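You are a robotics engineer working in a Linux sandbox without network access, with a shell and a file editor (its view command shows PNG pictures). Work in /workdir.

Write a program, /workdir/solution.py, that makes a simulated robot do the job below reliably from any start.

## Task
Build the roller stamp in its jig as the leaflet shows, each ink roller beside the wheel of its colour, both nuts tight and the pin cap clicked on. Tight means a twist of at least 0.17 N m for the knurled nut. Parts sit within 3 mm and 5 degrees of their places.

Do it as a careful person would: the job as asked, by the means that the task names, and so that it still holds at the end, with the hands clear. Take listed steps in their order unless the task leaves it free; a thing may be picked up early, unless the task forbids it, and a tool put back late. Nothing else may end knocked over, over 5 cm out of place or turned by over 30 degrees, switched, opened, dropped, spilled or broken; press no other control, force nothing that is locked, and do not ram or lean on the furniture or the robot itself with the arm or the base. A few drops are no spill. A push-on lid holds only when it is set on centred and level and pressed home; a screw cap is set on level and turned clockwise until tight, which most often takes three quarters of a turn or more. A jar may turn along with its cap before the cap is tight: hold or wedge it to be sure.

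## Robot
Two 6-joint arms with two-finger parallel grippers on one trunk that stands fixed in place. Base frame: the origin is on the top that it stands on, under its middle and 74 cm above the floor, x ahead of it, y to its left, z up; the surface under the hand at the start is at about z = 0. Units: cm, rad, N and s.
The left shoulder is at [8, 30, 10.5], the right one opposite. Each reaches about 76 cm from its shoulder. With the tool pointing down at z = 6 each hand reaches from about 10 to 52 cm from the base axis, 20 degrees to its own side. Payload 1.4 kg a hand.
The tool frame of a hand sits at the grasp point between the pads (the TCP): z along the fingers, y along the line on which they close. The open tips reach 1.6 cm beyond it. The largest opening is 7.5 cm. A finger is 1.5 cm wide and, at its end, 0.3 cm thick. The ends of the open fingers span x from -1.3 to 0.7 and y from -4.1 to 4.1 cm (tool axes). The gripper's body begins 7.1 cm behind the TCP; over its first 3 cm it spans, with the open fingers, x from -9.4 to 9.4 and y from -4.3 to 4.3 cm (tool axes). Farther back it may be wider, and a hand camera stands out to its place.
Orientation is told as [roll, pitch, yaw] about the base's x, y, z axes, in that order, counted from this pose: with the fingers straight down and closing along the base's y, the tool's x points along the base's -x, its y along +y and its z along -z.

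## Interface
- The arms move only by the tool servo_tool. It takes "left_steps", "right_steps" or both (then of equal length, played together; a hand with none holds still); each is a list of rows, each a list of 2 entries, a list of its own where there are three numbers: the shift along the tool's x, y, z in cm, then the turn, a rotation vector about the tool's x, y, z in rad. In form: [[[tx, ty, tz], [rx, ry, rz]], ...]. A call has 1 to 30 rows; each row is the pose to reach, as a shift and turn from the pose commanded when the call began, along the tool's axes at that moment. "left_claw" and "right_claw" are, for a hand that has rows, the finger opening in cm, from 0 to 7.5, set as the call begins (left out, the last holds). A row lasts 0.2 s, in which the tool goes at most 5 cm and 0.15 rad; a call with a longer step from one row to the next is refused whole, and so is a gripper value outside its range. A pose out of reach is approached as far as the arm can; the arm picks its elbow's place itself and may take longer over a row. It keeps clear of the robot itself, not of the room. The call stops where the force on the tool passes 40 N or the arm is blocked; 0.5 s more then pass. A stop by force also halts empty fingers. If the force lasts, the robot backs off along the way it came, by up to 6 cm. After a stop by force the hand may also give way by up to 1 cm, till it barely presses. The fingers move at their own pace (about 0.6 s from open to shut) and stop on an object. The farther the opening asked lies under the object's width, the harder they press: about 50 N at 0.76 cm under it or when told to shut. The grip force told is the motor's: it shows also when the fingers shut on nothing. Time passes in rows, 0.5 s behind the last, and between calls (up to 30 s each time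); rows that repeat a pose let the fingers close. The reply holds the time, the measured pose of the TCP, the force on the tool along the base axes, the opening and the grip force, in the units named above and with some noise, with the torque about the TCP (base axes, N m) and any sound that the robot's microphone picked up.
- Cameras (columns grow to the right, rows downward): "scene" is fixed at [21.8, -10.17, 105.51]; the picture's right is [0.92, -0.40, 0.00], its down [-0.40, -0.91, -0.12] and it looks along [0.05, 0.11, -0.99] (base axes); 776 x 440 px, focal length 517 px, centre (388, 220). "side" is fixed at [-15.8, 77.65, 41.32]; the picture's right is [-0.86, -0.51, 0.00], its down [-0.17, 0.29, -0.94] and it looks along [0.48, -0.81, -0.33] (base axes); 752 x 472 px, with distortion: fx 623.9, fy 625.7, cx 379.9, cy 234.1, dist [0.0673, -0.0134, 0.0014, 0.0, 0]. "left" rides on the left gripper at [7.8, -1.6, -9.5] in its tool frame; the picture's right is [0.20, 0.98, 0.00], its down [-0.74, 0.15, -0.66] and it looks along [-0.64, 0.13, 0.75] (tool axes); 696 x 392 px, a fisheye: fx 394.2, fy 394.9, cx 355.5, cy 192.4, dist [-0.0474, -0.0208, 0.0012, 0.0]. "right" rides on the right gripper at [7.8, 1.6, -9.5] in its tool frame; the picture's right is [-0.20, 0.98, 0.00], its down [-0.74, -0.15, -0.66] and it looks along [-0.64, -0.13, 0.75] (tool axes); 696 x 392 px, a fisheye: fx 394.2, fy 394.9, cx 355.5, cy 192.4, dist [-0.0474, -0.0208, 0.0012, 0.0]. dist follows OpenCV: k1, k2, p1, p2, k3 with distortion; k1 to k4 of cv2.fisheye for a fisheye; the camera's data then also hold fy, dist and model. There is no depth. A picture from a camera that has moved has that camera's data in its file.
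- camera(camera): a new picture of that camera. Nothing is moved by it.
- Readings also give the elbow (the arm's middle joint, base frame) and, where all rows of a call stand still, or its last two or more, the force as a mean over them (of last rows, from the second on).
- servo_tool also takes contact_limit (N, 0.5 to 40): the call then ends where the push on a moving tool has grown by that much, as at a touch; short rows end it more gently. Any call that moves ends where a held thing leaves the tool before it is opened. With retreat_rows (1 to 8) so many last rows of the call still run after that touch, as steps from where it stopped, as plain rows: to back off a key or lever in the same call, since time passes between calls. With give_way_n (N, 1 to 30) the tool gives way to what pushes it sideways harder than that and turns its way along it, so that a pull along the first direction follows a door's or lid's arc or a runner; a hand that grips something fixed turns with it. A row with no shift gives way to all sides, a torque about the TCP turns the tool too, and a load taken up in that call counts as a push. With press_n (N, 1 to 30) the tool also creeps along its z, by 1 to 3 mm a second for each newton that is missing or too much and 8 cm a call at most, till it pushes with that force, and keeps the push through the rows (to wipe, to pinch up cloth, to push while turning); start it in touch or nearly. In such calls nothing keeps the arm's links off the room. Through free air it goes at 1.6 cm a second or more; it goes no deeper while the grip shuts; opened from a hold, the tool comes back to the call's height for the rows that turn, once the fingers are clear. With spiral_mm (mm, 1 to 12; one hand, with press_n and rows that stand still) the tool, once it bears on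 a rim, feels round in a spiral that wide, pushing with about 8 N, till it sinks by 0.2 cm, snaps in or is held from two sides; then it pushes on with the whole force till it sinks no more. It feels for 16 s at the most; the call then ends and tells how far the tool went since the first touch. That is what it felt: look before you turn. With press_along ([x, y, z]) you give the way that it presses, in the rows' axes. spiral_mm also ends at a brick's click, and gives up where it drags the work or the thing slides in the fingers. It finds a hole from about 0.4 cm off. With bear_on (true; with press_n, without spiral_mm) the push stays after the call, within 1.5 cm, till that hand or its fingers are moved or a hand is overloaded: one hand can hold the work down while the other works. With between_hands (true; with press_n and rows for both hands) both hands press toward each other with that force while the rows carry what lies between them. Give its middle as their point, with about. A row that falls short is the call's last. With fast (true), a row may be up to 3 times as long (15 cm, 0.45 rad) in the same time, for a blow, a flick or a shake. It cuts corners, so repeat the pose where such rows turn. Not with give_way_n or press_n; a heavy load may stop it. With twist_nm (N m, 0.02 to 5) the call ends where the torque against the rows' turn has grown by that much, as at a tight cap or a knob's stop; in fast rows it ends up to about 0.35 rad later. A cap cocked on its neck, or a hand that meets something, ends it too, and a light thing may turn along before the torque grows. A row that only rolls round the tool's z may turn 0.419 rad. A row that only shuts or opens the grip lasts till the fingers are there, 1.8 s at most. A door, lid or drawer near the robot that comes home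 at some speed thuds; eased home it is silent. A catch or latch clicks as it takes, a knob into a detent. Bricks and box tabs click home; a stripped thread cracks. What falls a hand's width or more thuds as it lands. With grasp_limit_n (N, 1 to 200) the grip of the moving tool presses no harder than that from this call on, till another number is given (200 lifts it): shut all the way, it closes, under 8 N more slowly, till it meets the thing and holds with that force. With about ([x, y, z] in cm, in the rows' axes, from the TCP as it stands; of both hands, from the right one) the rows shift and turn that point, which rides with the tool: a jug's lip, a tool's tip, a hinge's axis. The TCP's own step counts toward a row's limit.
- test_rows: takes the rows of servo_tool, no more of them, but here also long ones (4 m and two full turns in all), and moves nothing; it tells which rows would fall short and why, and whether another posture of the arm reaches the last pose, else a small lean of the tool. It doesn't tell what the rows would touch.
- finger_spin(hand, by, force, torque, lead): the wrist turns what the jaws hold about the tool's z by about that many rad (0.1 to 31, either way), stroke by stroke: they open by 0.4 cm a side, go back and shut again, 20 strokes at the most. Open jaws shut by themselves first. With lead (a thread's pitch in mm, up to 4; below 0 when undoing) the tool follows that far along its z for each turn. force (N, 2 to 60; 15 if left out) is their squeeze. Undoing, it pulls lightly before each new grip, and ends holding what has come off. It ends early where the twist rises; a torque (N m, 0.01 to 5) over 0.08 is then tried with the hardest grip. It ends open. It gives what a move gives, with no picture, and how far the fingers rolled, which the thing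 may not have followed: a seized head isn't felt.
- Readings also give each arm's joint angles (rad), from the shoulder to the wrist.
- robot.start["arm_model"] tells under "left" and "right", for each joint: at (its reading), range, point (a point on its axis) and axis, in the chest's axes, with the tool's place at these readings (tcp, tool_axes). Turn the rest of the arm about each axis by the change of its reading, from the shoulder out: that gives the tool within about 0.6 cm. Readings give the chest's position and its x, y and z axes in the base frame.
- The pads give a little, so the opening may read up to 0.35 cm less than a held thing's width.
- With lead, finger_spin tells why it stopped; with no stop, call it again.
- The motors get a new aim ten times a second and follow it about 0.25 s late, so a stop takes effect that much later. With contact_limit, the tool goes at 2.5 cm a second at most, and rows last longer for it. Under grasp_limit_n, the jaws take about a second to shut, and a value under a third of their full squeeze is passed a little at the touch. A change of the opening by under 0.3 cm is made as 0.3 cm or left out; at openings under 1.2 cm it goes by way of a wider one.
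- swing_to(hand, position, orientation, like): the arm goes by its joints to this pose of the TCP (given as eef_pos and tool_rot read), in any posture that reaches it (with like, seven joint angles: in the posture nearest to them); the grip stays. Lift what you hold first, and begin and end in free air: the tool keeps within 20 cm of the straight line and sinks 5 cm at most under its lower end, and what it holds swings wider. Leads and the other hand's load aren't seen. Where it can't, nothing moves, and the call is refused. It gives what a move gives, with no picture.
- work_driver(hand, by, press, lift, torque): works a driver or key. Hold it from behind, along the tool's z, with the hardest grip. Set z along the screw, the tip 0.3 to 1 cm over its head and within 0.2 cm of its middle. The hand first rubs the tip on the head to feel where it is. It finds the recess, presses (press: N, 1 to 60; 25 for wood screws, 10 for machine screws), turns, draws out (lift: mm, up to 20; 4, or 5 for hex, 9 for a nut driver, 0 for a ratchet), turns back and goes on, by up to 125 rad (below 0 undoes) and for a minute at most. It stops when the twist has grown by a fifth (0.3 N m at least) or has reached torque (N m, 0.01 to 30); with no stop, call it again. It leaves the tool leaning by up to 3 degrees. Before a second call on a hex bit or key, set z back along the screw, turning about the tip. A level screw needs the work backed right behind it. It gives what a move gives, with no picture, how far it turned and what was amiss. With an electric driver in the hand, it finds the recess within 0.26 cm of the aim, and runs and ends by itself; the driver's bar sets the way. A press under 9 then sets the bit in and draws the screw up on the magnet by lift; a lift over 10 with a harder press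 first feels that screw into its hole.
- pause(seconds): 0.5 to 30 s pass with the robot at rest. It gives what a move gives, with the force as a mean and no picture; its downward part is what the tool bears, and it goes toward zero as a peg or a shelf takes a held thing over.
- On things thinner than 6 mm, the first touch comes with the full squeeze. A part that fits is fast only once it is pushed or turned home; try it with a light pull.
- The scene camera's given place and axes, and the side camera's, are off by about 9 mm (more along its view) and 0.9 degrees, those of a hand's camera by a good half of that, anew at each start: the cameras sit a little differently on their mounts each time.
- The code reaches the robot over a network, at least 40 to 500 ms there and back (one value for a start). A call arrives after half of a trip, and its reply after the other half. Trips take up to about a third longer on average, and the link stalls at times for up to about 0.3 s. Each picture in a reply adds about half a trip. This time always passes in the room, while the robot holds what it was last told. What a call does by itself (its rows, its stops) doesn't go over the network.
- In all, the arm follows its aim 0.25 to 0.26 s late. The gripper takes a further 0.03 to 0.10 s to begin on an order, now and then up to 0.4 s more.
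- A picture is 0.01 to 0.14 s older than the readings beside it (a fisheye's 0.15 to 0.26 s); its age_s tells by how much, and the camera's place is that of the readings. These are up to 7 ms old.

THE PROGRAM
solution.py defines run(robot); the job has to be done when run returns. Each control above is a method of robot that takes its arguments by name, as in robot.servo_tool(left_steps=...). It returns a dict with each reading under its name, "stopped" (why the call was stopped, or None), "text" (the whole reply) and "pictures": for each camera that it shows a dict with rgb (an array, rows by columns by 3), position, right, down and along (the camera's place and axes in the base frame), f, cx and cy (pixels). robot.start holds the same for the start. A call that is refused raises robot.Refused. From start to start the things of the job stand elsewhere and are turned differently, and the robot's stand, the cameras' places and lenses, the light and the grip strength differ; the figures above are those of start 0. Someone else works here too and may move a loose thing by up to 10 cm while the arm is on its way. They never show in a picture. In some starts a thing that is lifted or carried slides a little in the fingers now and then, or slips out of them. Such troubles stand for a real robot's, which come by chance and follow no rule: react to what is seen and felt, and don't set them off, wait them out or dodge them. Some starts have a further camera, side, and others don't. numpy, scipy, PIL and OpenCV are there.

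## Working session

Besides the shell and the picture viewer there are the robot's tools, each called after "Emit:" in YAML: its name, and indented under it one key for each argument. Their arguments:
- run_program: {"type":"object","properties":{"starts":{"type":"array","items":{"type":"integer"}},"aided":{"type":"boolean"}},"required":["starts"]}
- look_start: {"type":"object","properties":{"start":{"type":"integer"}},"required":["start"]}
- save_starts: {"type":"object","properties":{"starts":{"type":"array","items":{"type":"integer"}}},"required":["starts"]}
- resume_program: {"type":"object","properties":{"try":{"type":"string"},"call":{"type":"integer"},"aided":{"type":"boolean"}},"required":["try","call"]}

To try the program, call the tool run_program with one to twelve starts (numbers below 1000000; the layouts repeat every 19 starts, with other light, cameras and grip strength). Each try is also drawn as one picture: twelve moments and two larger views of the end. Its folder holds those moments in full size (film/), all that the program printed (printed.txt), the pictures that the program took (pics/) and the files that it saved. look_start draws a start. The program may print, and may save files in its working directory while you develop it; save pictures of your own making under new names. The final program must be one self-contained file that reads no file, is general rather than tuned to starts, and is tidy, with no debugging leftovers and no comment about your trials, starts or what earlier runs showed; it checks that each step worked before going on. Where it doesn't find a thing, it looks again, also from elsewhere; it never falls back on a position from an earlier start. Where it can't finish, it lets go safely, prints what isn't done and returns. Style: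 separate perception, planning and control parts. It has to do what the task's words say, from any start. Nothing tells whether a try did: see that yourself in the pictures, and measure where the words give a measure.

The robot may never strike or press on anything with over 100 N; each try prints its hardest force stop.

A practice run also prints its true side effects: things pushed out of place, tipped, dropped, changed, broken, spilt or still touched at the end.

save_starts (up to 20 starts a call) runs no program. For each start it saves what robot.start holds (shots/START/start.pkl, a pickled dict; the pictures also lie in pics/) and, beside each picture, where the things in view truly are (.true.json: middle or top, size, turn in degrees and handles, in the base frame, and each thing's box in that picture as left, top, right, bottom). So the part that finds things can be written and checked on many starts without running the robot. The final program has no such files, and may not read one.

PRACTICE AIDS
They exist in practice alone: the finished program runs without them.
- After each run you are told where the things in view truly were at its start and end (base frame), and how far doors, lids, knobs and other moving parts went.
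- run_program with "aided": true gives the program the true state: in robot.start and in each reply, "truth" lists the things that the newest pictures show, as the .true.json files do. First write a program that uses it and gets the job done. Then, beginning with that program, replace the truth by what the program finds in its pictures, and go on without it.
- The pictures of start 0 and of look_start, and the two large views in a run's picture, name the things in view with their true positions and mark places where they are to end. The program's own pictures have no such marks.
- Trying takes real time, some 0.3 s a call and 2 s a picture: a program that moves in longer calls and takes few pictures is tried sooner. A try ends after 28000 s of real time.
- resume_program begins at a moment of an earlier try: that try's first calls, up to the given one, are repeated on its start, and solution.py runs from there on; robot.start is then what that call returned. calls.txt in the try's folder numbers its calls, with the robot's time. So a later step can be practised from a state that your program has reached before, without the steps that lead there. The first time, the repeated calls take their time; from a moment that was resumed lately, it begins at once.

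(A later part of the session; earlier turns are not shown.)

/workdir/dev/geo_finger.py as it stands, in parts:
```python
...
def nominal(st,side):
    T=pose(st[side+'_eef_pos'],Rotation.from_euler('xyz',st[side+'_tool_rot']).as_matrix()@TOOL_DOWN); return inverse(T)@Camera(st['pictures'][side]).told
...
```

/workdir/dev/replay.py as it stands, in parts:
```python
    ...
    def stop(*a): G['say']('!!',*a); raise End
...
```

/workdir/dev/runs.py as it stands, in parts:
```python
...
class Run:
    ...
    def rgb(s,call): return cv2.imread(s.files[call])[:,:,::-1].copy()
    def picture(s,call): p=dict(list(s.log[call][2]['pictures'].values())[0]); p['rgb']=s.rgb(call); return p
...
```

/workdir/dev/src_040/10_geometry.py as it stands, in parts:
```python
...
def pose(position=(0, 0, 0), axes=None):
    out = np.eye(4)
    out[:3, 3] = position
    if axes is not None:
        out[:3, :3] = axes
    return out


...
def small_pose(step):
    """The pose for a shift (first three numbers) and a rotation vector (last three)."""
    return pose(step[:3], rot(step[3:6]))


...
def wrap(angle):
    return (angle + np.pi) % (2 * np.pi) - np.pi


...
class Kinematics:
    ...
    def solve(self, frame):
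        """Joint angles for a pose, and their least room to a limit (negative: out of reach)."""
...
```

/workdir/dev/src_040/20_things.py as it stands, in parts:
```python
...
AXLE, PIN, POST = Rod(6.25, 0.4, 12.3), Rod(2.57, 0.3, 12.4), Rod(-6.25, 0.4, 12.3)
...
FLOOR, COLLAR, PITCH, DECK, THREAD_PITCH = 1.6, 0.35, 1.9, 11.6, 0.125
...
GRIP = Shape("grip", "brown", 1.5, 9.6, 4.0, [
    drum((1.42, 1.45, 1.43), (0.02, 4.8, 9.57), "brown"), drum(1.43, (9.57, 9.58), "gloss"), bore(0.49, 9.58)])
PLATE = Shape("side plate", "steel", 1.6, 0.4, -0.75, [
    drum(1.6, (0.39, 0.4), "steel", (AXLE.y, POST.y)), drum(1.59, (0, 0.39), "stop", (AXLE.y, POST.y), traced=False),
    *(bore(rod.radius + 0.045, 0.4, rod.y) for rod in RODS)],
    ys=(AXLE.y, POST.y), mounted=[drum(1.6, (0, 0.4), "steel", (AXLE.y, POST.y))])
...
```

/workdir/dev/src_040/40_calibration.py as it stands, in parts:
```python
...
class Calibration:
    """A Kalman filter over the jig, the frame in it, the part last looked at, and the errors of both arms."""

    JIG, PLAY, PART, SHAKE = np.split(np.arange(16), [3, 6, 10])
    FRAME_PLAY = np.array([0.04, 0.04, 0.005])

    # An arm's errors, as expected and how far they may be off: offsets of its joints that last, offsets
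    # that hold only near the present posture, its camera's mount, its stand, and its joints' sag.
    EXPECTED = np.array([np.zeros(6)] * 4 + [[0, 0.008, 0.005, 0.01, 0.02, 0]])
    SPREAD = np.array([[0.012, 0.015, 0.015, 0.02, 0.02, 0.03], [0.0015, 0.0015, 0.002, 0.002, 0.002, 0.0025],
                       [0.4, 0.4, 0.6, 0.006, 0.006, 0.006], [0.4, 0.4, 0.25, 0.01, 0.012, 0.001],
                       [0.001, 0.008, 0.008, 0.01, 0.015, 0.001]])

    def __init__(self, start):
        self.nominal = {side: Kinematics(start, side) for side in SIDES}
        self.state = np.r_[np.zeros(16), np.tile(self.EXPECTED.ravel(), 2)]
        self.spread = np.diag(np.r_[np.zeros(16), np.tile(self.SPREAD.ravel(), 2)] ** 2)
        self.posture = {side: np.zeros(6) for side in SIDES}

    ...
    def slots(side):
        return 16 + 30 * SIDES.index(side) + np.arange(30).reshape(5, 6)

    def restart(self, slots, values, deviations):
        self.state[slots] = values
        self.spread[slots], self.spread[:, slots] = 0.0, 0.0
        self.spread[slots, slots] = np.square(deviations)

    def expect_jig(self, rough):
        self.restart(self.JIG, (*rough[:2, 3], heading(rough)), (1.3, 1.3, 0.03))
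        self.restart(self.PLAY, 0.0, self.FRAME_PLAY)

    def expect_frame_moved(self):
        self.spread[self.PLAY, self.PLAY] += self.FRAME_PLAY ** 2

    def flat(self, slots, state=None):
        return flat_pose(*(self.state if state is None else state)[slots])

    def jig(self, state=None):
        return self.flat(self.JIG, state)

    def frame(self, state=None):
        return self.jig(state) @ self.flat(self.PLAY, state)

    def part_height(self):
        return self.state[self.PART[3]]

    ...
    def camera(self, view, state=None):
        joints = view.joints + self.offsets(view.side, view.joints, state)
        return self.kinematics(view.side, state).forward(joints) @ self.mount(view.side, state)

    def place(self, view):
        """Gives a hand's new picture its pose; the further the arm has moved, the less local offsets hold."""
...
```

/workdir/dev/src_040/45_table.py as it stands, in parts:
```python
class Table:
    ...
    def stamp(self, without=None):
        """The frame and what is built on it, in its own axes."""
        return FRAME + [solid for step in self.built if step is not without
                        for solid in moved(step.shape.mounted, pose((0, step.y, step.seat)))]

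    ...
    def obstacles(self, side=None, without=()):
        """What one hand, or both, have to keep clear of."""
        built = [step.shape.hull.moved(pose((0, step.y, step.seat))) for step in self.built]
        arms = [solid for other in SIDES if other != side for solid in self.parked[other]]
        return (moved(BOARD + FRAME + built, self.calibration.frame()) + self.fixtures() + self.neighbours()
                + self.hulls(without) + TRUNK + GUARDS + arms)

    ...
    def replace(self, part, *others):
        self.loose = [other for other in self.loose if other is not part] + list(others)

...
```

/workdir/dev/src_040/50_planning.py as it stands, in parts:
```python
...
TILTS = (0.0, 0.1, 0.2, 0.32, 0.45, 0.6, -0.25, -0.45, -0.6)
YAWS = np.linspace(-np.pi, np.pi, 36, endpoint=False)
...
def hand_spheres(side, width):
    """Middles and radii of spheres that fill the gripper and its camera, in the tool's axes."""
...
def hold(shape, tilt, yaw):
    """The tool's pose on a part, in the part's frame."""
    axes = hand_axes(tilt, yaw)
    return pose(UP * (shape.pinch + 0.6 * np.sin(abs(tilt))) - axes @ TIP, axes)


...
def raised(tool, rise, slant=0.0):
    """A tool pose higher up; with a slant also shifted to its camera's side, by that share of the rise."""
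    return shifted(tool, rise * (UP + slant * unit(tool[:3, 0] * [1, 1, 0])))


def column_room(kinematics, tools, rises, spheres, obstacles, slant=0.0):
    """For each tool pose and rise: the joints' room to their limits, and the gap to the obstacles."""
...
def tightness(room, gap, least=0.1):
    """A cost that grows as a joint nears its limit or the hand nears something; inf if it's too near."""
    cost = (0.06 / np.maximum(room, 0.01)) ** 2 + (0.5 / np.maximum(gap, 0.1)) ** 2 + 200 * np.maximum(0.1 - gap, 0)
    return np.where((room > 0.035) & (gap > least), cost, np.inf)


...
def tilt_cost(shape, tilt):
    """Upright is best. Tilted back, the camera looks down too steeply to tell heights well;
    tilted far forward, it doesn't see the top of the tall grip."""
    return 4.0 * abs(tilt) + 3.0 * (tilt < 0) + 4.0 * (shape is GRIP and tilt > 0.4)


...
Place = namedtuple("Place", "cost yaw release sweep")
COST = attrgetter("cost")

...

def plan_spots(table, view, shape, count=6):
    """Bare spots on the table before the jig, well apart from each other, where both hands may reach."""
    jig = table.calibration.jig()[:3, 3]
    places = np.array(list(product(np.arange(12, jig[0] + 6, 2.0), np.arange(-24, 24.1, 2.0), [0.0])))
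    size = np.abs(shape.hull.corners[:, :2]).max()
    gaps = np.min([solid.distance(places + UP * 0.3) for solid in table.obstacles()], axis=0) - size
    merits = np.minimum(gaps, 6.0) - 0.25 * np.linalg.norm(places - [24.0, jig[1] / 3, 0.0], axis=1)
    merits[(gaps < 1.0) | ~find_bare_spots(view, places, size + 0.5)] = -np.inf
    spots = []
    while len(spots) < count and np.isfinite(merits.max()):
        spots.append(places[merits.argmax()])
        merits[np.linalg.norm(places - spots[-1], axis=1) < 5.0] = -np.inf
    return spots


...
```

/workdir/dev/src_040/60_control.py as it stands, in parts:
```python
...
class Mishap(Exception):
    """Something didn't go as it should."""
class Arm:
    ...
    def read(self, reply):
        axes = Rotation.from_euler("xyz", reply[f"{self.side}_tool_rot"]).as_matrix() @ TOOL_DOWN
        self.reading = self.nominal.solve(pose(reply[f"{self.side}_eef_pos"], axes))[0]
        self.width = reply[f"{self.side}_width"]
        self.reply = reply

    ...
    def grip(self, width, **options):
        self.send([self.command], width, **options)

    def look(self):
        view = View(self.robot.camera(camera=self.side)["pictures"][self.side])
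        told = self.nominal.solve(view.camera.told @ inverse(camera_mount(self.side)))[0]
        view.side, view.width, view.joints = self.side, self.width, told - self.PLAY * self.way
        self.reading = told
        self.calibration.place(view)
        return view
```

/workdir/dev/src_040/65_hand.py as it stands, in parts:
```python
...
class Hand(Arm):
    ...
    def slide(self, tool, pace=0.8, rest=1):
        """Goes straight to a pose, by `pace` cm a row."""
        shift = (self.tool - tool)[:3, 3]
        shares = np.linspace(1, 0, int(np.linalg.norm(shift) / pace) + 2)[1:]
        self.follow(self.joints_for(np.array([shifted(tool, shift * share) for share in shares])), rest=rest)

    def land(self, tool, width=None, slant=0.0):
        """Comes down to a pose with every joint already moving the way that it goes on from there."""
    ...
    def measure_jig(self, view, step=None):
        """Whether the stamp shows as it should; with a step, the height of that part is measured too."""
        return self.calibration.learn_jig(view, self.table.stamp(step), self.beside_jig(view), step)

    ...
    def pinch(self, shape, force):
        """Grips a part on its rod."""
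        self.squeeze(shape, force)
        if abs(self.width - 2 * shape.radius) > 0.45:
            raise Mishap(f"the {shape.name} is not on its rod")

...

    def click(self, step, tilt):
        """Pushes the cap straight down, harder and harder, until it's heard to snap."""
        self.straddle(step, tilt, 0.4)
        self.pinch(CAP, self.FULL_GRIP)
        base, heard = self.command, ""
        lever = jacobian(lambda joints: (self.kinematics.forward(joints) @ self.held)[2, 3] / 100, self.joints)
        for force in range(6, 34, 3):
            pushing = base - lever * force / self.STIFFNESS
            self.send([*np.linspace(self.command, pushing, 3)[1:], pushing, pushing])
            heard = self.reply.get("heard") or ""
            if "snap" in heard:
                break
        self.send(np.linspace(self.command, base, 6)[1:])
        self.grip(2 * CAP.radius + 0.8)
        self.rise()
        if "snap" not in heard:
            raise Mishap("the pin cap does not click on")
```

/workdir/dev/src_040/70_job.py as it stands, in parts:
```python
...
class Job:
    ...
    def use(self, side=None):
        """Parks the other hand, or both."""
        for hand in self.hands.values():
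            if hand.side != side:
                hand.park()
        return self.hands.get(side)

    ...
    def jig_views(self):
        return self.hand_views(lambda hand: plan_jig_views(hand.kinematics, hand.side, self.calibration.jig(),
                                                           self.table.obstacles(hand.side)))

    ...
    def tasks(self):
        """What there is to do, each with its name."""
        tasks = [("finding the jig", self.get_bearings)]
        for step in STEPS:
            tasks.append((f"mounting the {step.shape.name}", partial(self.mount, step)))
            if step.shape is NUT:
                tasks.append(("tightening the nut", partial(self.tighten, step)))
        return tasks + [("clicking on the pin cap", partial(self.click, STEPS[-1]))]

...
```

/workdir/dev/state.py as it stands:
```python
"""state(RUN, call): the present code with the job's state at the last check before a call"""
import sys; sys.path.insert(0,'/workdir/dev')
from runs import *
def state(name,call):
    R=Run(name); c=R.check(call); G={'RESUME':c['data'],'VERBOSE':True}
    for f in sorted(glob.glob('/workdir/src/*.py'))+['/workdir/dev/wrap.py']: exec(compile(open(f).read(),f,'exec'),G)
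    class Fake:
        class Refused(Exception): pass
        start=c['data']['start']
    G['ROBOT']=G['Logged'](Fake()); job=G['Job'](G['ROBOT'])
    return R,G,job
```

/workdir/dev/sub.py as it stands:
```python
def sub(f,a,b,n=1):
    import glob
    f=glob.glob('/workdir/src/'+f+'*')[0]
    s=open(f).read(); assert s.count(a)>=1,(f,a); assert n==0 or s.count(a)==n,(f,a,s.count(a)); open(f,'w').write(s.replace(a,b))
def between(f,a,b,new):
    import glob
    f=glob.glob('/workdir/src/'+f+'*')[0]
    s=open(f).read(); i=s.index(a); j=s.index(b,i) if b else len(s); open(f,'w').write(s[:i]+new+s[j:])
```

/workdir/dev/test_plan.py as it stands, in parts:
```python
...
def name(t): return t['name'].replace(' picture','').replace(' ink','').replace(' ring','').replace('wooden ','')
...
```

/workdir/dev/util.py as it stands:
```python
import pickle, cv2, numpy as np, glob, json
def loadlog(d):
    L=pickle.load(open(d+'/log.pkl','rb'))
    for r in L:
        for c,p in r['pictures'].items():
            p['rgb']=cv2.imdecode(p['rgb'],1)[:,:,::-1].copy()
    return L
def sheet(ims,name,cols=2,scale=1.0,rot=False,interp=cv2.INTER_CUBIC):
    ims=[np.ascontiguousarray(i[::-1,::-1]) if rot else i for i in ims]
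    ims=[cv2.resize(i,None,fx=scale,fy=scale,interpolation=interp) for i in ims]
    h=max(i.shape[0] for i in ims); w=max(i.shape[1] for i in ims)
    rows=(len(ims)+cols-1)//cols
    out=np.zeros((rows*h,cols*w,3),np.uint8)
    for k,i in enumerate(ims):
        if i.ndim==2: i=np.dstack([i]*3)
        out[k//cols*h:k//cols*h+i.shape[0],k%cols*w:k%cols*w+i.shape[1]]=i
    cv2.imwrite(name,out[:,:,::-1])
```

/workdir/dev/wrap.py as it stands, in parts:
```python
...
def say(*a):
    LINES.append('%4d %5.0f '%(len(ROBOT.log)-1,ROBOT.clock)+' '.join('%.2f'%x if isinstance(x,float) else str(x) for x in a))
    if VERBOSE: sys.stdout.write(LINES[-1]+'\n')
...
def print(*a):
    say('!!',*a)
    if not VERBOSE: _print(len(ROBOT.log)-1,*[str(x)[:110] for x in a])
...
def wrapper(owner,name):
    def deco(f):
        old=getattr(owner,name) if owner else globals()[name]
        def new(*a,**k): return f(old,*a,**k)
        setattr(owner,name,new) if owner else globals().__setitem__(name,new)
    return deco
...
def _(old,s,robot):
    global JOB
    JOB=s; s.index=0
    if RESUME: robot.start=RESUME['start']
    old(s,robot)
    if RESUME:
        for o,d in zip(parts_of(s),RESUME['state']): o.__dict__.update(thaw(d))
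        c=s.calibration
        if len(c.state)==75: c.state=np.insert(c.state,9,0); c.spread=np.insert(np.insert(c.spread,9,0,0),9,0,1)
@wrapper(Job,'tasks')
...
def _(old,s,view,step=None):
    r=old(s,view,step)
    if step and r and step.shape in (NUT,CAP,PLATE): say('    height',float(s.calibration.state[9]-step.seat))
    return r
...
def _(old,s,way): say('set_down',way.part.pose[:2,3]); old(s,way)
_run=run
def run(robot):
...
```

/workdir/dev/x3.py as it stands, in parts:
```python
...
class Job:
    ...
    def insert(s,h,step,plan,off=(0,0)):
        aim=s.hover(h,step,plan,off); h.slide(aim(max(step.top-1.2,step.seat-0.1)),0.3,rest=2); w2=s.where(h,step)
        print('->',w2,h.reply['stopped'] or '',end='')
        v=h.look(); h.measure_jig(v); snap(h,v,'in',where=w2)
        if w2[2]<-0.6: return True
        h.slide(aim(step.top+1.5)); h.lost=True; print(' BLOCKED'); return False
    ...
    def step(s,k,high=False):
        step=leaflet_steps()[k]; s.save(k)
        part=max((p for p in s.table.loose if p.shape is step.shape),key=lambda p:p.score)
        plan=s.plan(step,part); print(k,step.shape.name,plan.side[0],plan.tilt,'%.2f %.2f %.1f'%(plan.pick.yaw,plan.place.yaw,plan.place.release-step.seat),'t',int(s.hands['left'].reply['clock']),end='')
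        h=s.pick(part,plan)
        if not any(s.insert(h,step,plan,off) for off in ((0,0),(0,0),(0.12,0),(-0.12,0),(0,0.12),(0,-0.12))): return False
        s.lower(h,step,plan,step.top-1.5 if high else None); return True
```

```bash
cd /workdir; cat > /tmp/p.py <<'E'
import sys; sys.path.insert(0,'/workdir/dev')
from sub import *
sub('40',"np.split(np.arange(16), [3, 6, 10])","np.split(np.arange(19), [3, 9, 13])")
sub('40',"FRAME_PLAY = np.array([0.04, 0.04, 0.005])","FRAME_PLAY = np.array([0.04, 0.04, 0, 0, 0, 0.005])\n    FRAME_ASKEW = np.array([0.1, 0.3, 0.15, 0.02, 0.012, 0.01])")
sub('40',"np.zeros(16)","np.zeros(19)",2)
sub('40',"return 16 + 30","return 19 + 30")
sub('40',"self.flat(self.PLAY, state)","small_pose((self.state if state is None else state)[self.PLAY])")
s=open('/workdir/dev/wrap.py').read()
s=s.replace("if len(c.state)==75: c.state=np.insert(c.state,9,0); c.spread=np.insert(np.insert(c.spread,9,0,0),9,0,1)","if len(c.state)==76: k=[5,5,5]; c.state=np.insert(c.state,k,0); c.spread=np.insert(np.insert(c.spread,k,0,0),k,0,1)")
s=s.replace("float(s.calibration.state[9]-step.seat)","float(s.calibration.part_height()-step.seat)")
open('/workdir/dev/wrap.py','w').write(s)
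E
python /tmp/p.py
cat > dev/t_tilt.py <<'E'
import sys; sys.path.insert(0,'/workdir/dev')
from state import *
import io,contextlib
from multiprocessing import Pool
def one(name):
    R=Run(name); out=[]
    for idx in (17,19,21):
        cs=[n for n in R.notes if n['tag']=='check' and n['index']==idx]
        if not cs: continue
        call=cs[0]['call']
        with contextlib.redirect_stdout(io.StringIO()):
            _,G,job=state(name,call); cal=job.calibration
            # scene
            c=min(k for k in R.files if k>call and 'scene' in R.files[k]); v=G['View'](R.picture(c)); 
            sp=np.r_[0.1,0.1,0.2,0.001,0.001,0.002,cal.FRAME_ASKEW]; C=G['inverse'](job.scene_pose)@cal.jig()
            pl=lambda x:[C@G['small_pose'](x[:6]*sp[:6]),C@G['small_pose'](x[:6]*sp[:6])@G['small_pose'](x[6:]*sp[6:])]
            f=G['fit_outline'](v,[G['BOARD'],job.table.stamp()],pl,12)
            line='%s %d scene %.2f/%d %s'%(name[4:],idx,f.support,f.count,np.round(f.x[6:]*sp[6:]*[1,1,1,15.7,15.7,15.7],2))
            c=max(k for k in R.files if k<=call); side='left' if 'left' in R.files[c] else 'right'; h=job.hands[side]
            if idx>17:
                v=G['View'](R.picture(c)); told=h.nominal.solve(v.camera.told@G['inverse'](G['camera_mount'](side)))[0]
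                v.side,v.width,v.joints=side,R.log[c-1][2][side+'_width'],told-h.PLAY*h.way; h.width=v.width; cal.place(v)
                cal.restart(cal.PLAY,0,cal.FRAME_ASKEW); ok=h.measure_jig(v,G['STEPS'][16 if idx==19 else 17])
                line+='  hand %d %s sd %.2f'%(ok,np.round(cal.state[cal.PLAY]*[1,1,1,15.7,15.7,15.7],2),15.7*cal.spread[6,6]**.5)
        out.append(line)
    return out
names=sorted(os.path.basename(d) for p in sys.argv[1:] for d in glob.glob('/workdir/runs/%s*'%p))
with Pool(4) as p:
    for o in p.imap(one,names): print('\n'.join(o),flush=True)
E
nproc; OMP_NUM_THREADS=1 python dev/t_tilt.py 040 2>&1 | tail -50
```

```text
2
multiprocessing.pool.RemoteTraceback: 
"""
Traceback (most recent call last):
  File "/workdir/dev/t_tilt.py", line 17, in one
    f=G['fit_outline'](v,[G['BOARD'],job.table.stamp()],pl,12)
  File "/workdir/dev/wrap.py", line 43, in new
    def new(*a,**k): return f(old,*a,**k)
                            ~^^^^^^^^^^^^
  File "/workdir/dev/wrap.py", line 73, in _
    say('   ',kind.split('_')[1],'%.2f/%d x2 %.0f'%(fit.support,fit.count,fit.x@fit.x),'LOW' if fit.support<0.65 else '')
              ~~~~~~~~~~~~~~~^^^
IndexError: list index out of range
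"""

The above exception was the direct cause of the following exception:

Traceback (most recent call last):
  File "/workdir/dev/t_tilt.py", line 29, in <module>
    for o in p.imap(one,names): print('\n'.join(o),flush=True)
             ~~~~~~^^^^^^^^^^^
IndexError: list index out of range
```

```bash
cd /workdir; sed -i 's/def one(name)/def do_one(name)/; s/imap(one/imap(do_one/; s/Pool(4)/Pool(2)/' dev/t_tilt.py; OMP_NUM_THREADS=1 python dev/t_tilt.py 040 2>&1 | tail -50
```

```text
start1017 17 scene 0.87/230 [ 0.02 -0.06  0.    0.02 -0.06  0.03]
start1017 19 scene 0.87/244 [ 0.02 -0.03  0.    0.05 -0.03 -0.07]  hand 1 [-0.02 -0.06 -0.12 -0.   -0.02 -0.09] sd 0.12
start1017 21 scene 0.88/252 [ 0.04  0.06  0.02  0.   -0.02 -0.07]  hand 1 [-0.03  0.12  0.03  0.16 -0.07 -0.05] sd 0.11
start132 17 scene 0.92/201 [ 0.03  0.    0.03 -0.05  0.03  0.06]
start132 19 scene 0.90/208 [ 0.01  0.12  0.01 -0.05  0.04 -0.04]  hand 1 [-0.02  0.07  0.01  0.02  0.   -0.13] sd 0.06
start132 21 scene 0.85/215 [-0.    0.11  0.   -0.05 -0.02 -0.03]  hand 1 [-0.09  0.14  0.05  0.02 -0.04 -0.13] sd 0.08
start160 17 scene 0.95/289 [ 0.   -0.09 -0.01 -0.01 -0.07  0.06]
start160 19 scene 0.91/300 [ 0.    0.07 -0.01  0.03 -0.06 -0.03]  hand 1 [ 0.04 -0.03  0.02 -0.02 -0.15  0.02] sd 0.07
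start160 21 scene 0.92/315 [ 0.01 -0.05  0.01  0.02 -0.07 -0.06]  hand 1 [-0.03 -0.1   0.03 -0.13 -0.05 -0.29] sd 0.07
start2500 17 scene 0.89/177 [ 0.06  0.06  0.03 -0.05  0.06  0.03]
start2500 19 scene 0.88/186 [ 0.04  0.1   0.02  0.    0.02 -0.02]  hand 1 [-0.08  0.02  0.1  -0.07  0.03 -0.08] sd 0.05
start2500 21 scene 0.85/190 [ 0.03  0.1   0.03  0.01  0.02 -0.05]  hand 1 [-0.03  0.02  0.16  0.05 -0.05 -0.2 ] sd 0.05
start39 17 scene 0.95/218 [ 0.03  0.02  0.01 -0.05  0.    0.03]
start39 19 scene 0.93/236 [ 0.03  0.02  0.01  0.02 -0.02 -0.03]  hand 1 [-0.05  0.06  0.01  0.03  0.1   0.  ] sd 0.04
start39 21 scene 0.93/246 [ 0.03  0.03  0.01  0.07 -0.01 -0.09]  hand 1 [-0.02  0.05  0.07  0.09  0.01 -0.11] sd 0.05
start400002 17 scene 0.93/267 [ 0.06 -0.1   0.04  0.02  0.07  0.06]
start400002 19 scene 0.89/281 [ 0.04  0.08  0.01  0.07 -0.   -0.09]  hand 1 [ 0.04 -0.05 -0.05 -0.16 -0.14 -0.1 ] sd 0.05
start400002 21 scene 0.89/288 [ 0.07 -0.07  0.04  0.08  0.02 -0.12]  hand 1 [-0.04  0.04  0.1   0.03 -0.07 -0.22] sd 0.13
start45 17 scene 0.98/283 [ 0.05  0.01  0.02 -0.02  0.04  0.04]
start45 19 scene 0.97/296 [ 0.03  0.07 -0.    0.04 -0.04 -0.07]  hand 1 [-0.    0.06 -0.   -0.06 -0.05 -0.03] sd 0.04
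start45 21 scene 0.93/310 [ 0.03 -0.    0.01  0.05 -0.   -0.06]  hand 1 [ 0.01 -0.01  0.03  0.01 -0.07 -0.18] sd 0.06
start57 17 scene 0.96/252 [ 0.05 -0.03  0.03 -0.03  0.06  0.05]
start57 19 scene 0.93/261 [ 0.03  0.    0.01  0.05  0.04 -0.04]  hand 1 [-0.   -0.05 -0.02 -0.05 -0.05 -0.04] sd 0.05
start57 21 scene 0.94/273 [ 0.05 -0.01  0.04  0.04  0.04 -0.06]  hand 1 [ 0.03 -0.06  0.02  0.07 -0.05 -0.16] sd 0.05
start70 17 scene 0.86/157 [ 0.05 -0.01  0.02  0.01  0.05  0.01]
start70 19 scene 0.88/171 [ 0.06 -0.09  0.02  0.1   0.07 -0.05]  hand 1 [ 0.05 -0.12 -0.03 -0.06 -0.18 -0.23] sd 0.06
start70 21 scene 0.85/178 [ 0.07 -0.14  0.03  0.09  0.09 -0.01]  hand 1 [-0.04 -0.06  0.03  0.01 -0.01 -0.14] sd 0.05
start77782 17 scene 0.75/257 [ 0.02 -0.27 -0.01  0.11 -0.   -0.04]
start77782 19 scene 0.70/269 [ 0.09 -0.37  0.03  0.13  0.12  0.01]  hand 1 [ 0.03 -0.2   0.19 -0.29  0.01 -0.02] sd 0.09
start77782 21 scene 0.72/286 [ 0.09 -0.33  0.03  0.07  0.09 -0.06]  hand 1 [ 0.05 -0.31  0.15 -0.34 -0.02 -0.14] sd 0.05
start912345 17 scene 0.92/277 [ 0.02  0.09  0.   -0.07  0.01 -0.01]
start912345 19 scene 0.91/319 [ 0.03  0.1   0.01 -0.03  0.09 -0.03]  hand 1 [-0.06  0.1   0.11 -0.12 -0.   -0.05] sd 0.05
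start912345 21 scene 0.89/299 [ 0.05  0.12  0.03  0.04  0.03 -0.1 ]  hand 1 [ 0.   -0.02  0.02 -0.03 -0.02 -0.21] sd 0.06
start93 17 scene 0.89/299 [ 0.04  0.04  0.03 -0.09  0.1   0.07]
start93 19 scene 0.89/313 [ 0.03  0.09  0.01  0.02  0.06 -0.05]  hand 1 [ 0.06  0.02 -0.02 -0.17 -0.14 -0.15] sd 0.07
start93 21 scene 0.89/327 [ 0.05  0.1   0.03  0.05  0.09 -0.07]  hand 1 [ 0.04  0.16 -0.02  0.12 -0.02 -0.26] sd 0.05
```

```bash
cd /workdir; cat > dev/t_tilt2.py <<'E'
import sys; sys.path.insert(0,'/workdir/dev')
from state import *
import io,contextlib
from util import sheet
name=sys.argv[1]; R=Run(name); ims=[]
def do_one(c):
    with contextlib.redirect_stdout(io.StringIO()):
        _,G,job=state(name,c); cal=job.calibration; v=G['View'](R.picture(c))
        sp=np.r_[0.3,0.3,0.3,0.003,0.003,0.005,cal.FRAME_ASKEW]; C=G['inverse'](job.scene_pose)@cal.jig()
        pl=lambda x:[C@G['small_pose'](x[:6]*sp[:6]),C@G['small_pose'](x[:6]*sp[:6])@G['small_pose'](x[6:]*sp[6:])]
        f=G['fit_outline'](v,[G['BOARD'],job.table.stamp()],pl,12)
    print(c,len(job.table.built),'%.2f/%d'%(f.support,f.count),np.round(f.x[:6]*sp[:6]*[1,1,1,15.7,15.7,15.7],2),np.round(f.x[6:]*sp[6:]*[1,1,1,15.7,15.7,15.7],2),cal.state[:3])
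    n=G['NOTES'][-1]; im=cv2.resize(R.rgb(c),None,fx=4,fy=4,interpolation=cv2.INTER_CUBIC)
    for p,a,se in zip(n['pixels'].astype(float),n['found'],n['seen']):
        u=np.round((p+0.5)*4-0.5).astype(int); im[u[1]:u[1]+2,u[0]:u[0]+2]=(0,255,0) if se and abs(a)<0.9 else (255,160,0) if se else (255,0,0)
    u=(n['pixels'].astype(float).mean(0)*4).astype(int); ims.append(im[u[1]-250:u[1]+250,u[0]-250:u[0]+250])
for c in [c for c in R.files if 'scene' in R.files[c]][1:]: do_one(c)
sheet([ims[0],ims[-4],ims[-3],ims[-2],ims[-1],ims[5]],'/tmp/a.png',3)
E
python dev/t_tilt2.py 040_start77782
```

```text
34 0 0.96/315 [-0.03 -0.01  0.06  0.   -0.    0.01] [ 0.02 -0.01  0.01  0.03  0.01 -0.01] [33.41  2.97 -0.  ]
67 1 0.94/289 [ 0.04  0.03  0.07  0.   -0.   -0.01] [ 0.03  0.06  0.02  0.01 -0.    0.01] [33.33  2.92  0.  ]
86 1 0.95/287 [-0.01 -0.45 -0.01  0.   -0.   -0.04] [ 0.03  0.04  0.02  0.02 -0.    0.  ] [33.41  3.44  0.01]
127 2 0.96/301 [-0.02 -0.49 -0.03  0.    0.   -0.03] [0.02 0.06 0.02 0.04 0.01 0.01] [33.42  3.48  0.  ]
157 3 0.94/287 [-0.02 -0.5  -0.06  0.   -0.   -0.04] [ 0.02  0.01  0.01 -0.03 -0.01  0.02] [33.42  3.5   0.  ]
184 4 0.96/296 [-0.01 -0.51 -0.04  0.   -0.   -0.03] [ 0.02  0.02  0.01 -0.02 -0.01  0.01] [33.42  3.5   0.  ]
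212 5 0.95/268 [-0.01 -0.51 -0.04  0.    0.   -0.04] [ 0.04  0.04  0.02 -0.01  0.03 -0.02] [33.41  3.51  0.  ]
246 6 0.93/280 [-0.   -0.51 -0.05  0.01  0.   -0.04] [ 0.03  0.03  0.02  0.05  0.03 -0.01] [33.41  3.52  0.01]
279 7 0.95/266 [-0.   -0.51 -0.04  0.    0.   -0.04] [ 0.03  0.04  0.02 -0.    0.03 -0.02] [33.41  3.51  0.  ]
308 8 0.95/279 [-0.01 -0.53 -0.05  0.    0.   -0.03] [ 0.03  0.03  0.01  0.    0.02 -0.01] [33.41  3.53  0.  ]
336 9 0.95/264 [-0.01 -0.51 -0.04  0.    0.   -0.03] [ 0.03  0.03  0.02 -0.01  0.02 -0.01] [33.41  3.52  0.01]
366 10 0.94/274 [-0.   -0.52 -0.01  0.    0.   -0.03] [ 0.02  0.05  0.01 -0.04  0.02 -0.  ] [33.4   3.52  0.  ]
396 11 0.94/272 [ 0.   -0.52 -0.03  0.    0.   -0.04] [ 0.03  0.04  0.02 -0.03  0.01 -0.01] [33.39  3.52  0.  ]
427 12 0.96/278 [ 0.01 -0.51 -0.04  0.    0.   -0.04] [ 0.01  0.05  0.01 -0.02  0.02 -0.02] [33.39  3.52  0.  ]
459 13 0.95/285 [-0.   -0.52 -0.04  0.    0.   -0.04] [ 0.01  0.05  0.01 -0.04  0.03 -0.02] [33.39  3.53  0.  ]
490 14 0.95/282 [ 0.   -0.52 -0.05  0.    0.   -0.03] [ 0.01  0.04  0.01 -0.02  0.04 -0.02] [33.39  3.53  0.  ]
520 15 0.97/276 [ 0.03 -0.52 -0.03  0.    0.   -0.03] [ 0.    0.09  0.    0.05  0.01 -0.06] [33.36  3.52  0.  ]
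550 16 0.96/255 [ 0.04 -0.5  -0.07  0.   -0.   -0.02] [ 0.02  0.06  0.    0.02 -0.02 -0.05] [33.36  3.5   0.  ]
750 17 0.94/273 [ 0.06 -0.52 -0.02  0.    0.   -0.01] [ 0.09 -0.21  0.04 -0.05  0.1  -0.01] [33.34  3.5   0.  ]
916 18 0.95/284 [ 0.07 -0.52 -0.02 -0.    0.   -0.02] [ 0.08 -0.12  0.03 -0.07  0.08 -0.07] [33.34  3.5   0.  ]
```

View /tmp/a.png

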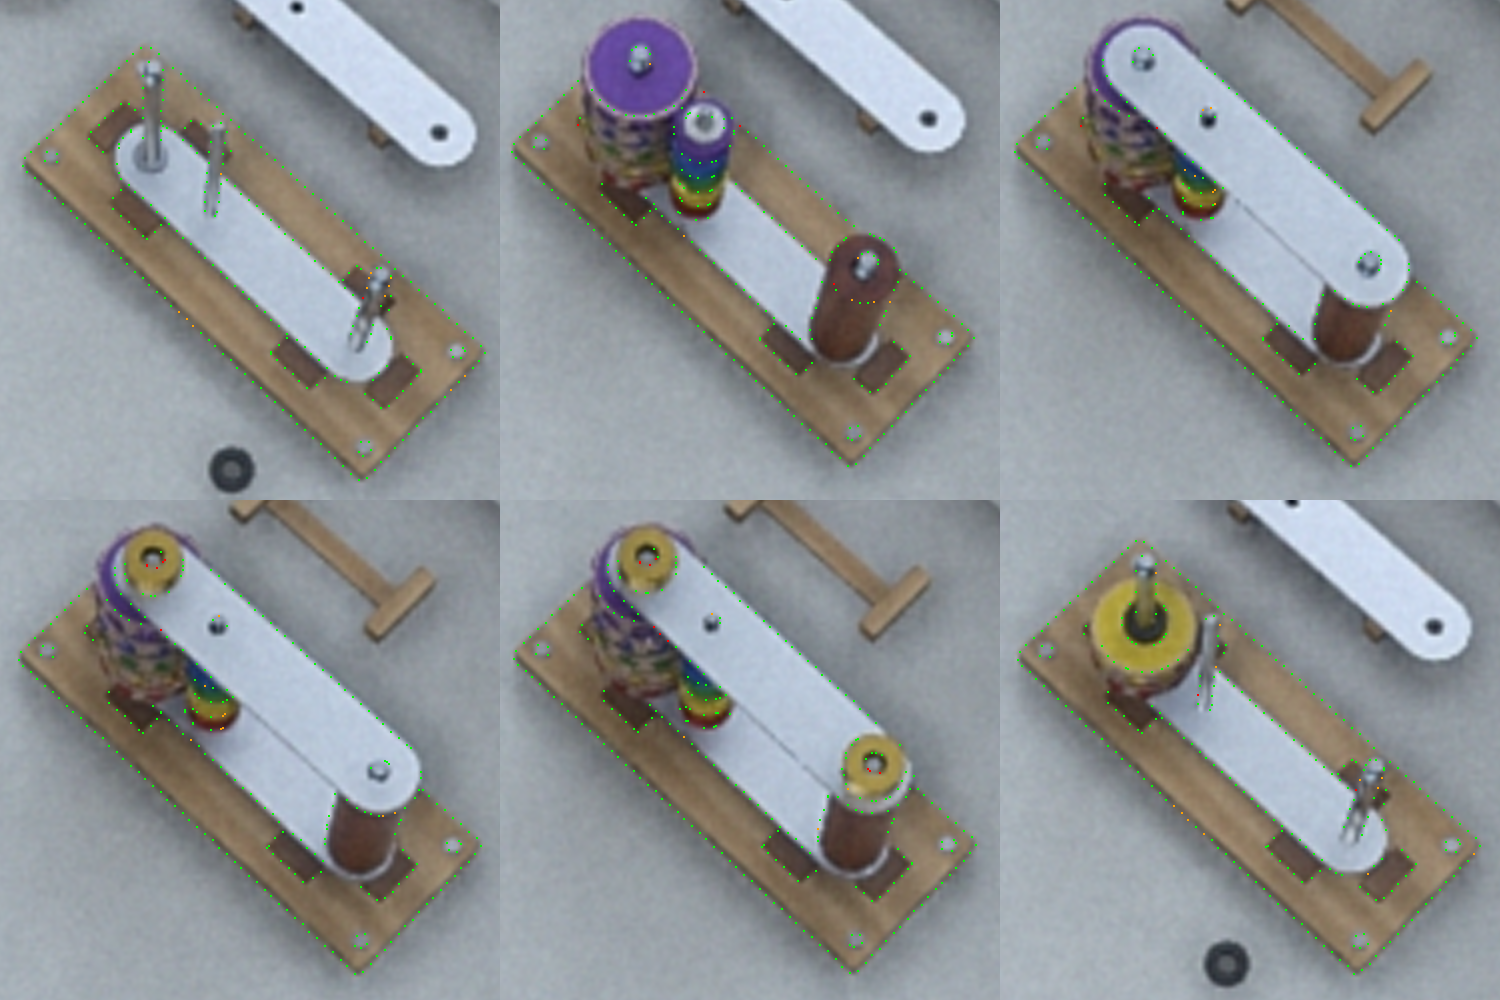

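```bash
cd /workdir; cat > /tmp/p.py <<'E'
import sys; sys.path.insert(0,'/workdir/dev')
from sub import *
sub('40',"""        self.restart(self.PLAY, 0.0, self.FRAME_PLAY)

    def expect_frame_moved(self):
        self.spread[self.PLAY, self.PLAY] += self.FRAME_PLAY ** 2
""","""        self.expect_frame_seated()

    def expect_frame_seated(self):
        self.restart(self.PLAY, 0.0, self.FRAME_PLAY)

    def expect_frame_moved(self):
        self.spread[self.PLAY, self.PLAY] += self.FRAME_PLAY ** 2

    def expect_frame_askew(self):
        self.restart(self.PLAY, 0.0, self.FRAME_ASKEW)
""")
sub('40',"""    def part_height(self):""","""    def frame_rise(self):
        \"\"\"How much higher the frame's axle end lies than its post end, and how unsure that is.\"\"\"
        pitch, length = self.PLAY[3], AXLE.y - POST.y + 2 * PLATE.radius
        return length * self.state[pitch], length * np.sqrt(self.spread[pitch, pitch])

    def part_height(self):""")
sub('50','''def plan_spots(''','''def plan_shoves(kinematics, side, frame, obstacles):
    """The ways to reach past the side plate to the built stamp's grip, with the tool's pose in the frame's axes."""
    ways, opening = list(product(TILTS, YAWS[::9])), 2 * PLATE.radius + 1.6
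    tools = np.array([pose((0, POST.y, FLOOR + 2.0)) @ hold(GRIP, *way) for way in ways])
    room, gaps = column_room(kinematics, frame @ tools, np.arange(9.0), hand_spheres(side, opening), obstacles)
    costs = tightness(room.min(1), gaps.min(1)) + [tilt_cost(GRIP, tilt) for tilt, _ in ways]
    return [Shove(cost, side, opening, tool) for cost, tool in zip(costs, tools) if np.isfinite(cost)]


def plan_spots(''')
sub('50','''COST = attr''','''Shove = namedtuple("Shove", "cost side opening tool")
COST = attr''')
sub('65','''    def click(self''','''    def shove(self, way, beyond):
        """Takes the stamp by its grip and draws it along the jig, to some way beyond its place."""
        self.land(raised(self.calibration.frame() @ way.tool, 8.0), way.opening)
        self.measure_jig(self.look())
        tool = self.calibration.frame() @ way.tool
        self.land(raised(tool, 7.0))
        self.way_out = raised(tool, 7.5)
        self.slide(tool, 0.7)
        self.pinch(GRIP, self.LIGHT_GRIP)
        for shift in (beyond, 0.0):
            self.slide(self.calibration.jig() @ pose((0, shift, 0)) @ way.tool, 0.2, rest=2)
        self.grip(way.opening)
        self.rise()

    def click(self''')
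sub('70','''    def click(self''','''    def frame_rise(self):
        self.calibration.expect_frame_askew()
        for count, (hand, view) in enumerate(self.jig_views()):
            hand.measure_jig(view)
            rise, doubt = self.calibration.frame_rise()
            if count and doubt < 0.04:
                break
        return rise

    def seat(self):
        """Wrenching can leave an end of the frame on top of its stop; it's then drawn off that stop."""
        for beyond in (0.6, 1.0, 1.4, 1.8):
            if abs(rise := self.frame_rise()) < 0.2:
                return self.calibration.expect_frame_seated()
            ways = [way for side, hand in self.hands.items()
                    for way in plan_shoves(hand.kinematics, side, self.calibration.frame(), self.table.obstacles(side))]
            if ways:
                way = min(ways, key=COST)
                self.use(way.side).shove(way, -beyond * np.sign(rise))
        raise Mishap("the frame does not lie flat between its stops")

    def click(self''')
sub('70','''                tasks.append(("tightening the nut", partial(self.tighten, step)))''','''                tasks += [("tightening the nut", partial(self.tighten, step)), ("seating the frame", self.seat)]''')
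E
python /tmp/p.py
cat > dev/t_shove.py <<'E'
import sys; sys.path.insert(0,'/workdir/dev')
from state import *
import io,contextlib
names=sorted(os.path.basename(d) for p in sys.argv[1:] for d in glob.glob('/workdir/runs/%s*'%p))
done=set()
for name in names:
    R=Run(name); cs=[n for n in R.notes if n['tag']=='check' and n['index']==21]; lay=int(name.split('start')[1])%19
    if not cs or lay in done: continue
    done.add(lay)
    _,G,job=state(name,cs[0]['call']); cal=job.calibration; out=[]
    for side,h in job.hands.items():
        w=sorted(G['plan_shoves'](h.kinematics,side,cal.frame(),job.table.obstacles(side)),key=G['COST'])
        out.append('%s n=%d %s views %d'%(side,len(w),['%.1f(%.2f,%.1f)'%(x.cost,np.arccos(min(1,-x.tool[2,2])),G['heading'](x.tool)) for x in w[:2]],len(G['plan_jig_views'](h.kinematics,side,cal.jig(),job.table.obstacles(side)))))
    print(lay,cal.state[:3].round(2),*out)
E
python dev/t_shove.py 040 039 037
```

```text
0 [33.21  2.58 -0.01] left n=1 ['2.7(0.32,1.6)'] views 4 right n=4 ['1.8(0.32,-1.6)', '2.7(0.20,-1.6)'] views 4
1 [33.64  3.3   0.  ] left n=1 ['2.5(0.32,1.6)'] views 4 right n=3 ['1.9(0.32,-1.6)', '6.3(0.45,-1.6)'] views 4
3 [33.39  2.47 -0.02] left n=0 [] views 4 right n=4 ['1.8(0.32,-1.6)', '3.2(0.20,-1.6)'] views 4
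5 [33.38  2.99 -0.  ] left n=1 ['3.0(0.32,1.6)'] views 4 right n=4 ['1.9(0.32,-1.6)', '3.3(0.20,-1.6)'] views 4
10 [34.05  7.57 -0.01] left n=1 ['1.9(0.32,1.6)'] views 4 right n=3 ['2.1(0.32,-1.6)', '6.3(0.45,-1.6)'] views 4
11 [34.03 13.15  0.  ] left n=2 ['1.9(0.32,1.6)', '2.4(0.20,1.6)'] views 4 right n=2 ['6.4(0.45,-1.6)', '6.9(0.60,-1.6)'] views 4
13 [33.33 23.51  0.02] left n=4 ['1.8(0.20,1.6)', '2.0(0.32,1.6)'] views 4 right n=0 [] views 4
15 [33.35  3.    0.  ] left n=1 ['3.0(0.32,1.6)'] views 4 right n=4 ['1.9(0.32,-1.6)', '3.6(0.20,-1.6)'] views 4
16 [33.74  2.95  0.  ] left n=1 ['3.3(0.32,1.6)'] views 4 right n=3 ['1.9(0.32,-1.6)', '6.3(0.45,-1.6)'] views 4
17 [27.73 -2.11 -0.01] left n=1 ['2.8(0.32,1.6)'] views 4 right n=5 ['1.4(0.20,-1.6)', '1.6(0.10,-1.6)'] views 4
18 [33.52 32.91  0.01] left n=0 [] views 4 right n=0 [] views 1
8 [28.86 -2.25 -0.  ] left n=1 ['3.5(0.32,1.6)'] views 4 right n=7 ['1.4(0.20,-1.6)', '1.7(0.10,-1.6)'] views 4
2 [32.88  2.68 -0.01] left n=1 ['2.4(0.32,1.6)'] views 4 right n=4 ['1.8(0.32,-1.6)', '2.7(0.20,-1.6)'] views 4
4 [34.26  3.2   0.01] left n=1 ['3.4(0.32,1.6)'] views 4 right n=3 ['1.9(0.32,-1.6)', '6.3(0.45,-1.6)'] views 4
6 [32.6   3.07  0.01] left n=1 ['2.2(0.32,1.6)'] views 4 right n=4 ['1.8(0.32,-1.6)', '3.2(0.20,-1.6)'] views 4
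7 [33.52  3.03 -0.01] left n=0 [] views 4 right n=3 ['1.9(0.32,-1.6)', '6.3(0.45,-1.6)'] views 4
9 [33.89  3.04  0.  ] left n=1 ['3.5(0.32,1.6)'] views 4 right n=3 ['1.9(0.32,-1.6)', '6.3(0.45,-1.6)'] views 4
12 [33.25  2.96 -0.  ] left n=1 ['2.6(0.32,1.6)'] views 4 right n=4 ['1.9(0.32,-1.6)', '3.4(0.20,-1.6)'] views 4
14 [34.21 -1.81  0.  ] left n=0 [] views 4 right n=6 ['1.8(0.32,-1.6)', '1.9(0.20,-1.6)'] views 4
```

```bash
cd /workdir; python - <<'E'
import sys; sys.path.insert(0,'/workdir/dev')
from sub import *
sub('50',"list(product(TILTS, YAWS[::9])), 2 * PLATE.radius + 1.6","list(product(TILTS, YAWS)), 2 * PLATE.radius + 2.8")
E
time python dev/t_shove.py 040 039 037
```

```text
0 [33.21  2.58 -0.01] left n=7 ['1.8(0.32,1.7)', '1.8(0.32,1.9)'] views 4 right n=29 ['1.5(0.32,-1.6)', '1.6(0.32,-1.7)'] views 4
1 [33.64  3.3   0.  ] left n=7 ['1.7(0.32,1.7)', '1.8(0.32,1.9)'] views 4 right n=28 ['1.6(0.32,-1.6)', '1.6(0.32,-1.7)'] views 4
3 [33.39  2.47 -0.02] left n=6 ['1.9(0.32,1.9)', '2.0(0.32,1.7)'] views 4 right n=30 ['1.5(0.32,-1.6)', '1.6(0.32,-1.7)'] views 4
5 [33.38  2.99 -0.  ] left n=7 ['1.8(0.32,1.9)', '1.8(0.32,1.7)'] views 4 right n=29 ['1.5(0.32,-1.6)', '1.6(0.32,-1.7)'] views 4
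10 [34.05  7.57 -0.01] left n=11 ['1.6(0.32,1.7)', '1.7(0.32,1.6)'] views 4 right n=24 ['1.7(0.32,-1.7)', '1.8(0.32,-1.6)'] views 4
11 [34.03 13.15  0.  ] left n=14 ['1.4(0.20,1.9)', '1.5(0.20,1.7)'] views 4 right n=15 ['5.3(0.45,1.9)', '5.8(0.60,1.9)'] views 4
13 [33.33 23.51  0.02] left n=26 ['1.2(0.20,1.7)', '1.2(0.20,1.9)'] views 4 right n=0 [] views 4
15 [33.35  3.    0.  ] left n=7 ['1.8(0.32,1.9)', '1.8(0.32,1.7)'] views 4 right n=30 ['1.5(0.32,-1.6)', '1.6(0.32,-1.7)'] views 4
16 [33.74  2.95  0.  ] left n=7 ['1.8(0.32,1.9)', '1.9(0.32,1.7)'] views 4 right n=28 ['1.6(0.32,-1.6)', '1.6(0.32,-1.7)'] views 4
17 [27.73 -2.11 -0.01] left n=7 ['1.8(0.32,1.9)', '1.8(0.32,1.7)'] views 4 right n=41 ['1.1(0.20,-1.6)', '1.2(0.20,-1.7)'] views 4
18 [33.52 32.91  0.01] left n=32 ['1.5(0.20,1.9)', '1.7(0.10,2.1)'] views 4 right n=0 [] views 1
8 [28.86 -2.25 -0.  ] left n=7 ['1.9(0.32,1.9)', '1.9(0.32,1.7)'] views 4 right n=42 ['1.1(0.20,-1.6)', '1.2(0.20,-1.7)'] views 4
2 [32.88  2.68 -0.01] left n=7 ['1.7(0.32,1.7)', '1.8(0.32,1.9)'] views 4 right n=31 ['1.5(0.32,-1.6)', '1.6(0.32,-1.7)'] views 4
4 [34.26  3.2   0.01] left n=7 ['1.8(0.32,1.9)', '1.9(0.32,1.7)'] views 4 right n=25 ['1.6(0.32,-1.7)', '1.6(0.32,-1.6)'] views 4
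6 [32.6   3.07  0.01] left n=7 ['1.7(0.32,1.7)', '1.7(0.32,1.9)'] views 4 right n=30 ['1.5(0.32,-1.6)', '1.6(0.32,-1.7)'] views 4
7 [33.52  3.03 -0.01] left n=6 ['1.9(0.32,1.9)', '2.0(0.32,1.7)'] views 4 right n=29 ['1.6(0.32,-1.6)', '1.6(0.32,-1.7)'] views 4
9 [33.89  3.04  0.  ] left n=7 ['1.8(0.32,1.9)', '1.9(0.32,1.7)'] views 4 right n=26 ['1.6(0.32,-1.7)', '1.6(0.32,-1.6)'] views 4
12 [33.25  2.96 -0.  ] left n=7 ['1.8(0.32,1.7)', '1.8(0.32,1.9)'] views 4 right n=29 ['1.5(0.32,-1.6)', '1.6(0.32,-1.7)'] views 4
14 [34.21 -1.81  0.  ] left n=3 ['6.5(0.45,1.9)', '8.2(0.60,1.9)'] views 4 right n=31 ['1.4(0.20,-1.7)', '1.5(0.32,-1.6)'] views 4
real	0m30.690s
user	0m39.041s
sys	0m0.381s
```

```bash
cd /workdir; ls dev; cat build.py; cat dev/resume.py 2>/dev/null; sed -n 742,750p runs/040_start77782/calls.txt | cut -c1-200; wc -l runs/040_start77782/calls.txt; tail -2 runs/040_start77782/calls.txt | cut -c1-200
```

```text
base.py
calls.py
e1.py
e2.py
e3.py
e8.py
e_nut.py
ends.py
fitk.py
fitk2.py
fitk3.py
gauge.py
geo_all.py
geo_finger.py
geo_jig.py
geo_parts.py
geo_rods.py
geofit.py
goq.py
guardfit.py
joints.py
kin.py
landmarks.py
last.py
lines.sh
load.py
logging_robot.py
mkresume.py
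nudges.sh
nutlib.py
probe.py
probe2.py
r3.py
r4.py
r5.py
r6.py
r7.py
replay.py
resume_data.py
runs.py
sfm.py
sfm_poses.pkl
show.py
src_016
src_028
src_033
src_034
src_037
src_039
src_040
src_old
state.py
stats.py
stiff.py
sub.py
t_diff.py
t_shove.py
t_tilt.py
t_tilt2.py
t_trace.py
test_cal.py
test_find.py
test_grip.py
test_plan.py
test_scene.py
util.py
views5.py
viz.py
worlds.pkl
wrap.py
x1.py
x2.py
x3.py
zoom.py
import glob,sys
files=sorted(glob.glob('/workdir/src/*.py'))+sys.argv[1:]
open('/workdir/solution.py','w').write('\n\n\n'.join(open(f).read().strip('\n') for f in files)+'\n')
742 1461.0 s servo_tool
743 1462.3 s servo_tool
744 1463.3 s servo_tool
745 1464.3 s servo_tool
746 1465.5 s servo_tool
747 1465.7 s camera
748 1471.6 s servo_tool
749 1472.5 s swing_to
750 1472.6 s camera
963 runs/040_start77782/calls.txt
962 1903.3 s servo_tool
963 1904.2 s swing_to
```

```bash
cd /workdir; cat dev/mkresume.py; cat > dev/x4.py <<'E'
@wrapper(Job,'frame_rise')
def _(old,s):
    r=old(s); say('  RISE',float(r),'play',s.calibration.state[s.calibration.PLAY]*[1,1,1,15.7,15.7,15.7]); return r
@wrapper(Calibration,'frame_rise')
def _(old,s):
    r=old(s); say('    rise',float(r[0]),'sd',float(r[1])); return r
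@wrapper(Hand,'shove')
def _(old,s,way,beyond): say('SHOVE',s.side,float(beyond)); old(s,way,beyond)
E
cat dev/x4.py >> dev/wrap.py; python - <<'E'
s=open('/workdir/dev/wrap.py').read()
i=s.index("_run=run"); j=s.index("@wrapper(Job,'frame_rise')")
open('/workdir/dev/wrap.py','w').write(s[:i]+s[j:]+s[i:j])
E
```

```text
import sys; sys.path.insert(0,'/workdir/dev')
from runs import *; import base64
R=Run(sys.argv[1]); n=R.check(int(sys.argv[2]))
open('/workdir/dev/resume_data.py','w').write('import pickle,base64\nRESUME=pickle.loads(base64.b64decode(%r))\n'%base64.b64encode(pickle.dumps(n['data'])).decode())
print(R.dir,'call',n['call'],'task',n['index'])
```

```bash
cd /workdir; python dev/mkresume.py 040_start77782 747; echo "VERBOSE=True; UNTIL=20" > dev/opt.py; python build.py dev/resume_data.py dev/opt.py dev/wrap.py; python -c "import solution"; python - <<'E'
import sys; sys.path.insert(0,'/workdir/dev')
from state import *
R,G,job=state('040_start77782',747); print(job.index,[n for n,_ in job.tasks()], job.calibration.state.shape, job.calibration.state[:13], job.hands['left'].shape, job.hands['left'].way_out)
E
```

```text
/workdir/runs/040_start77782 call 747 task 19
19 ['seating the frame', 'mounting the nut', 'tightening the nut', 'seating the frame', 'mounting the pin cap', 'clicking on the pin cap'] (79,) [33.34  3.5   0.    0.05 -0.02  0.    0.    0.   -0.   -0.01  6.25 -0.   11.8 ] None None
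```

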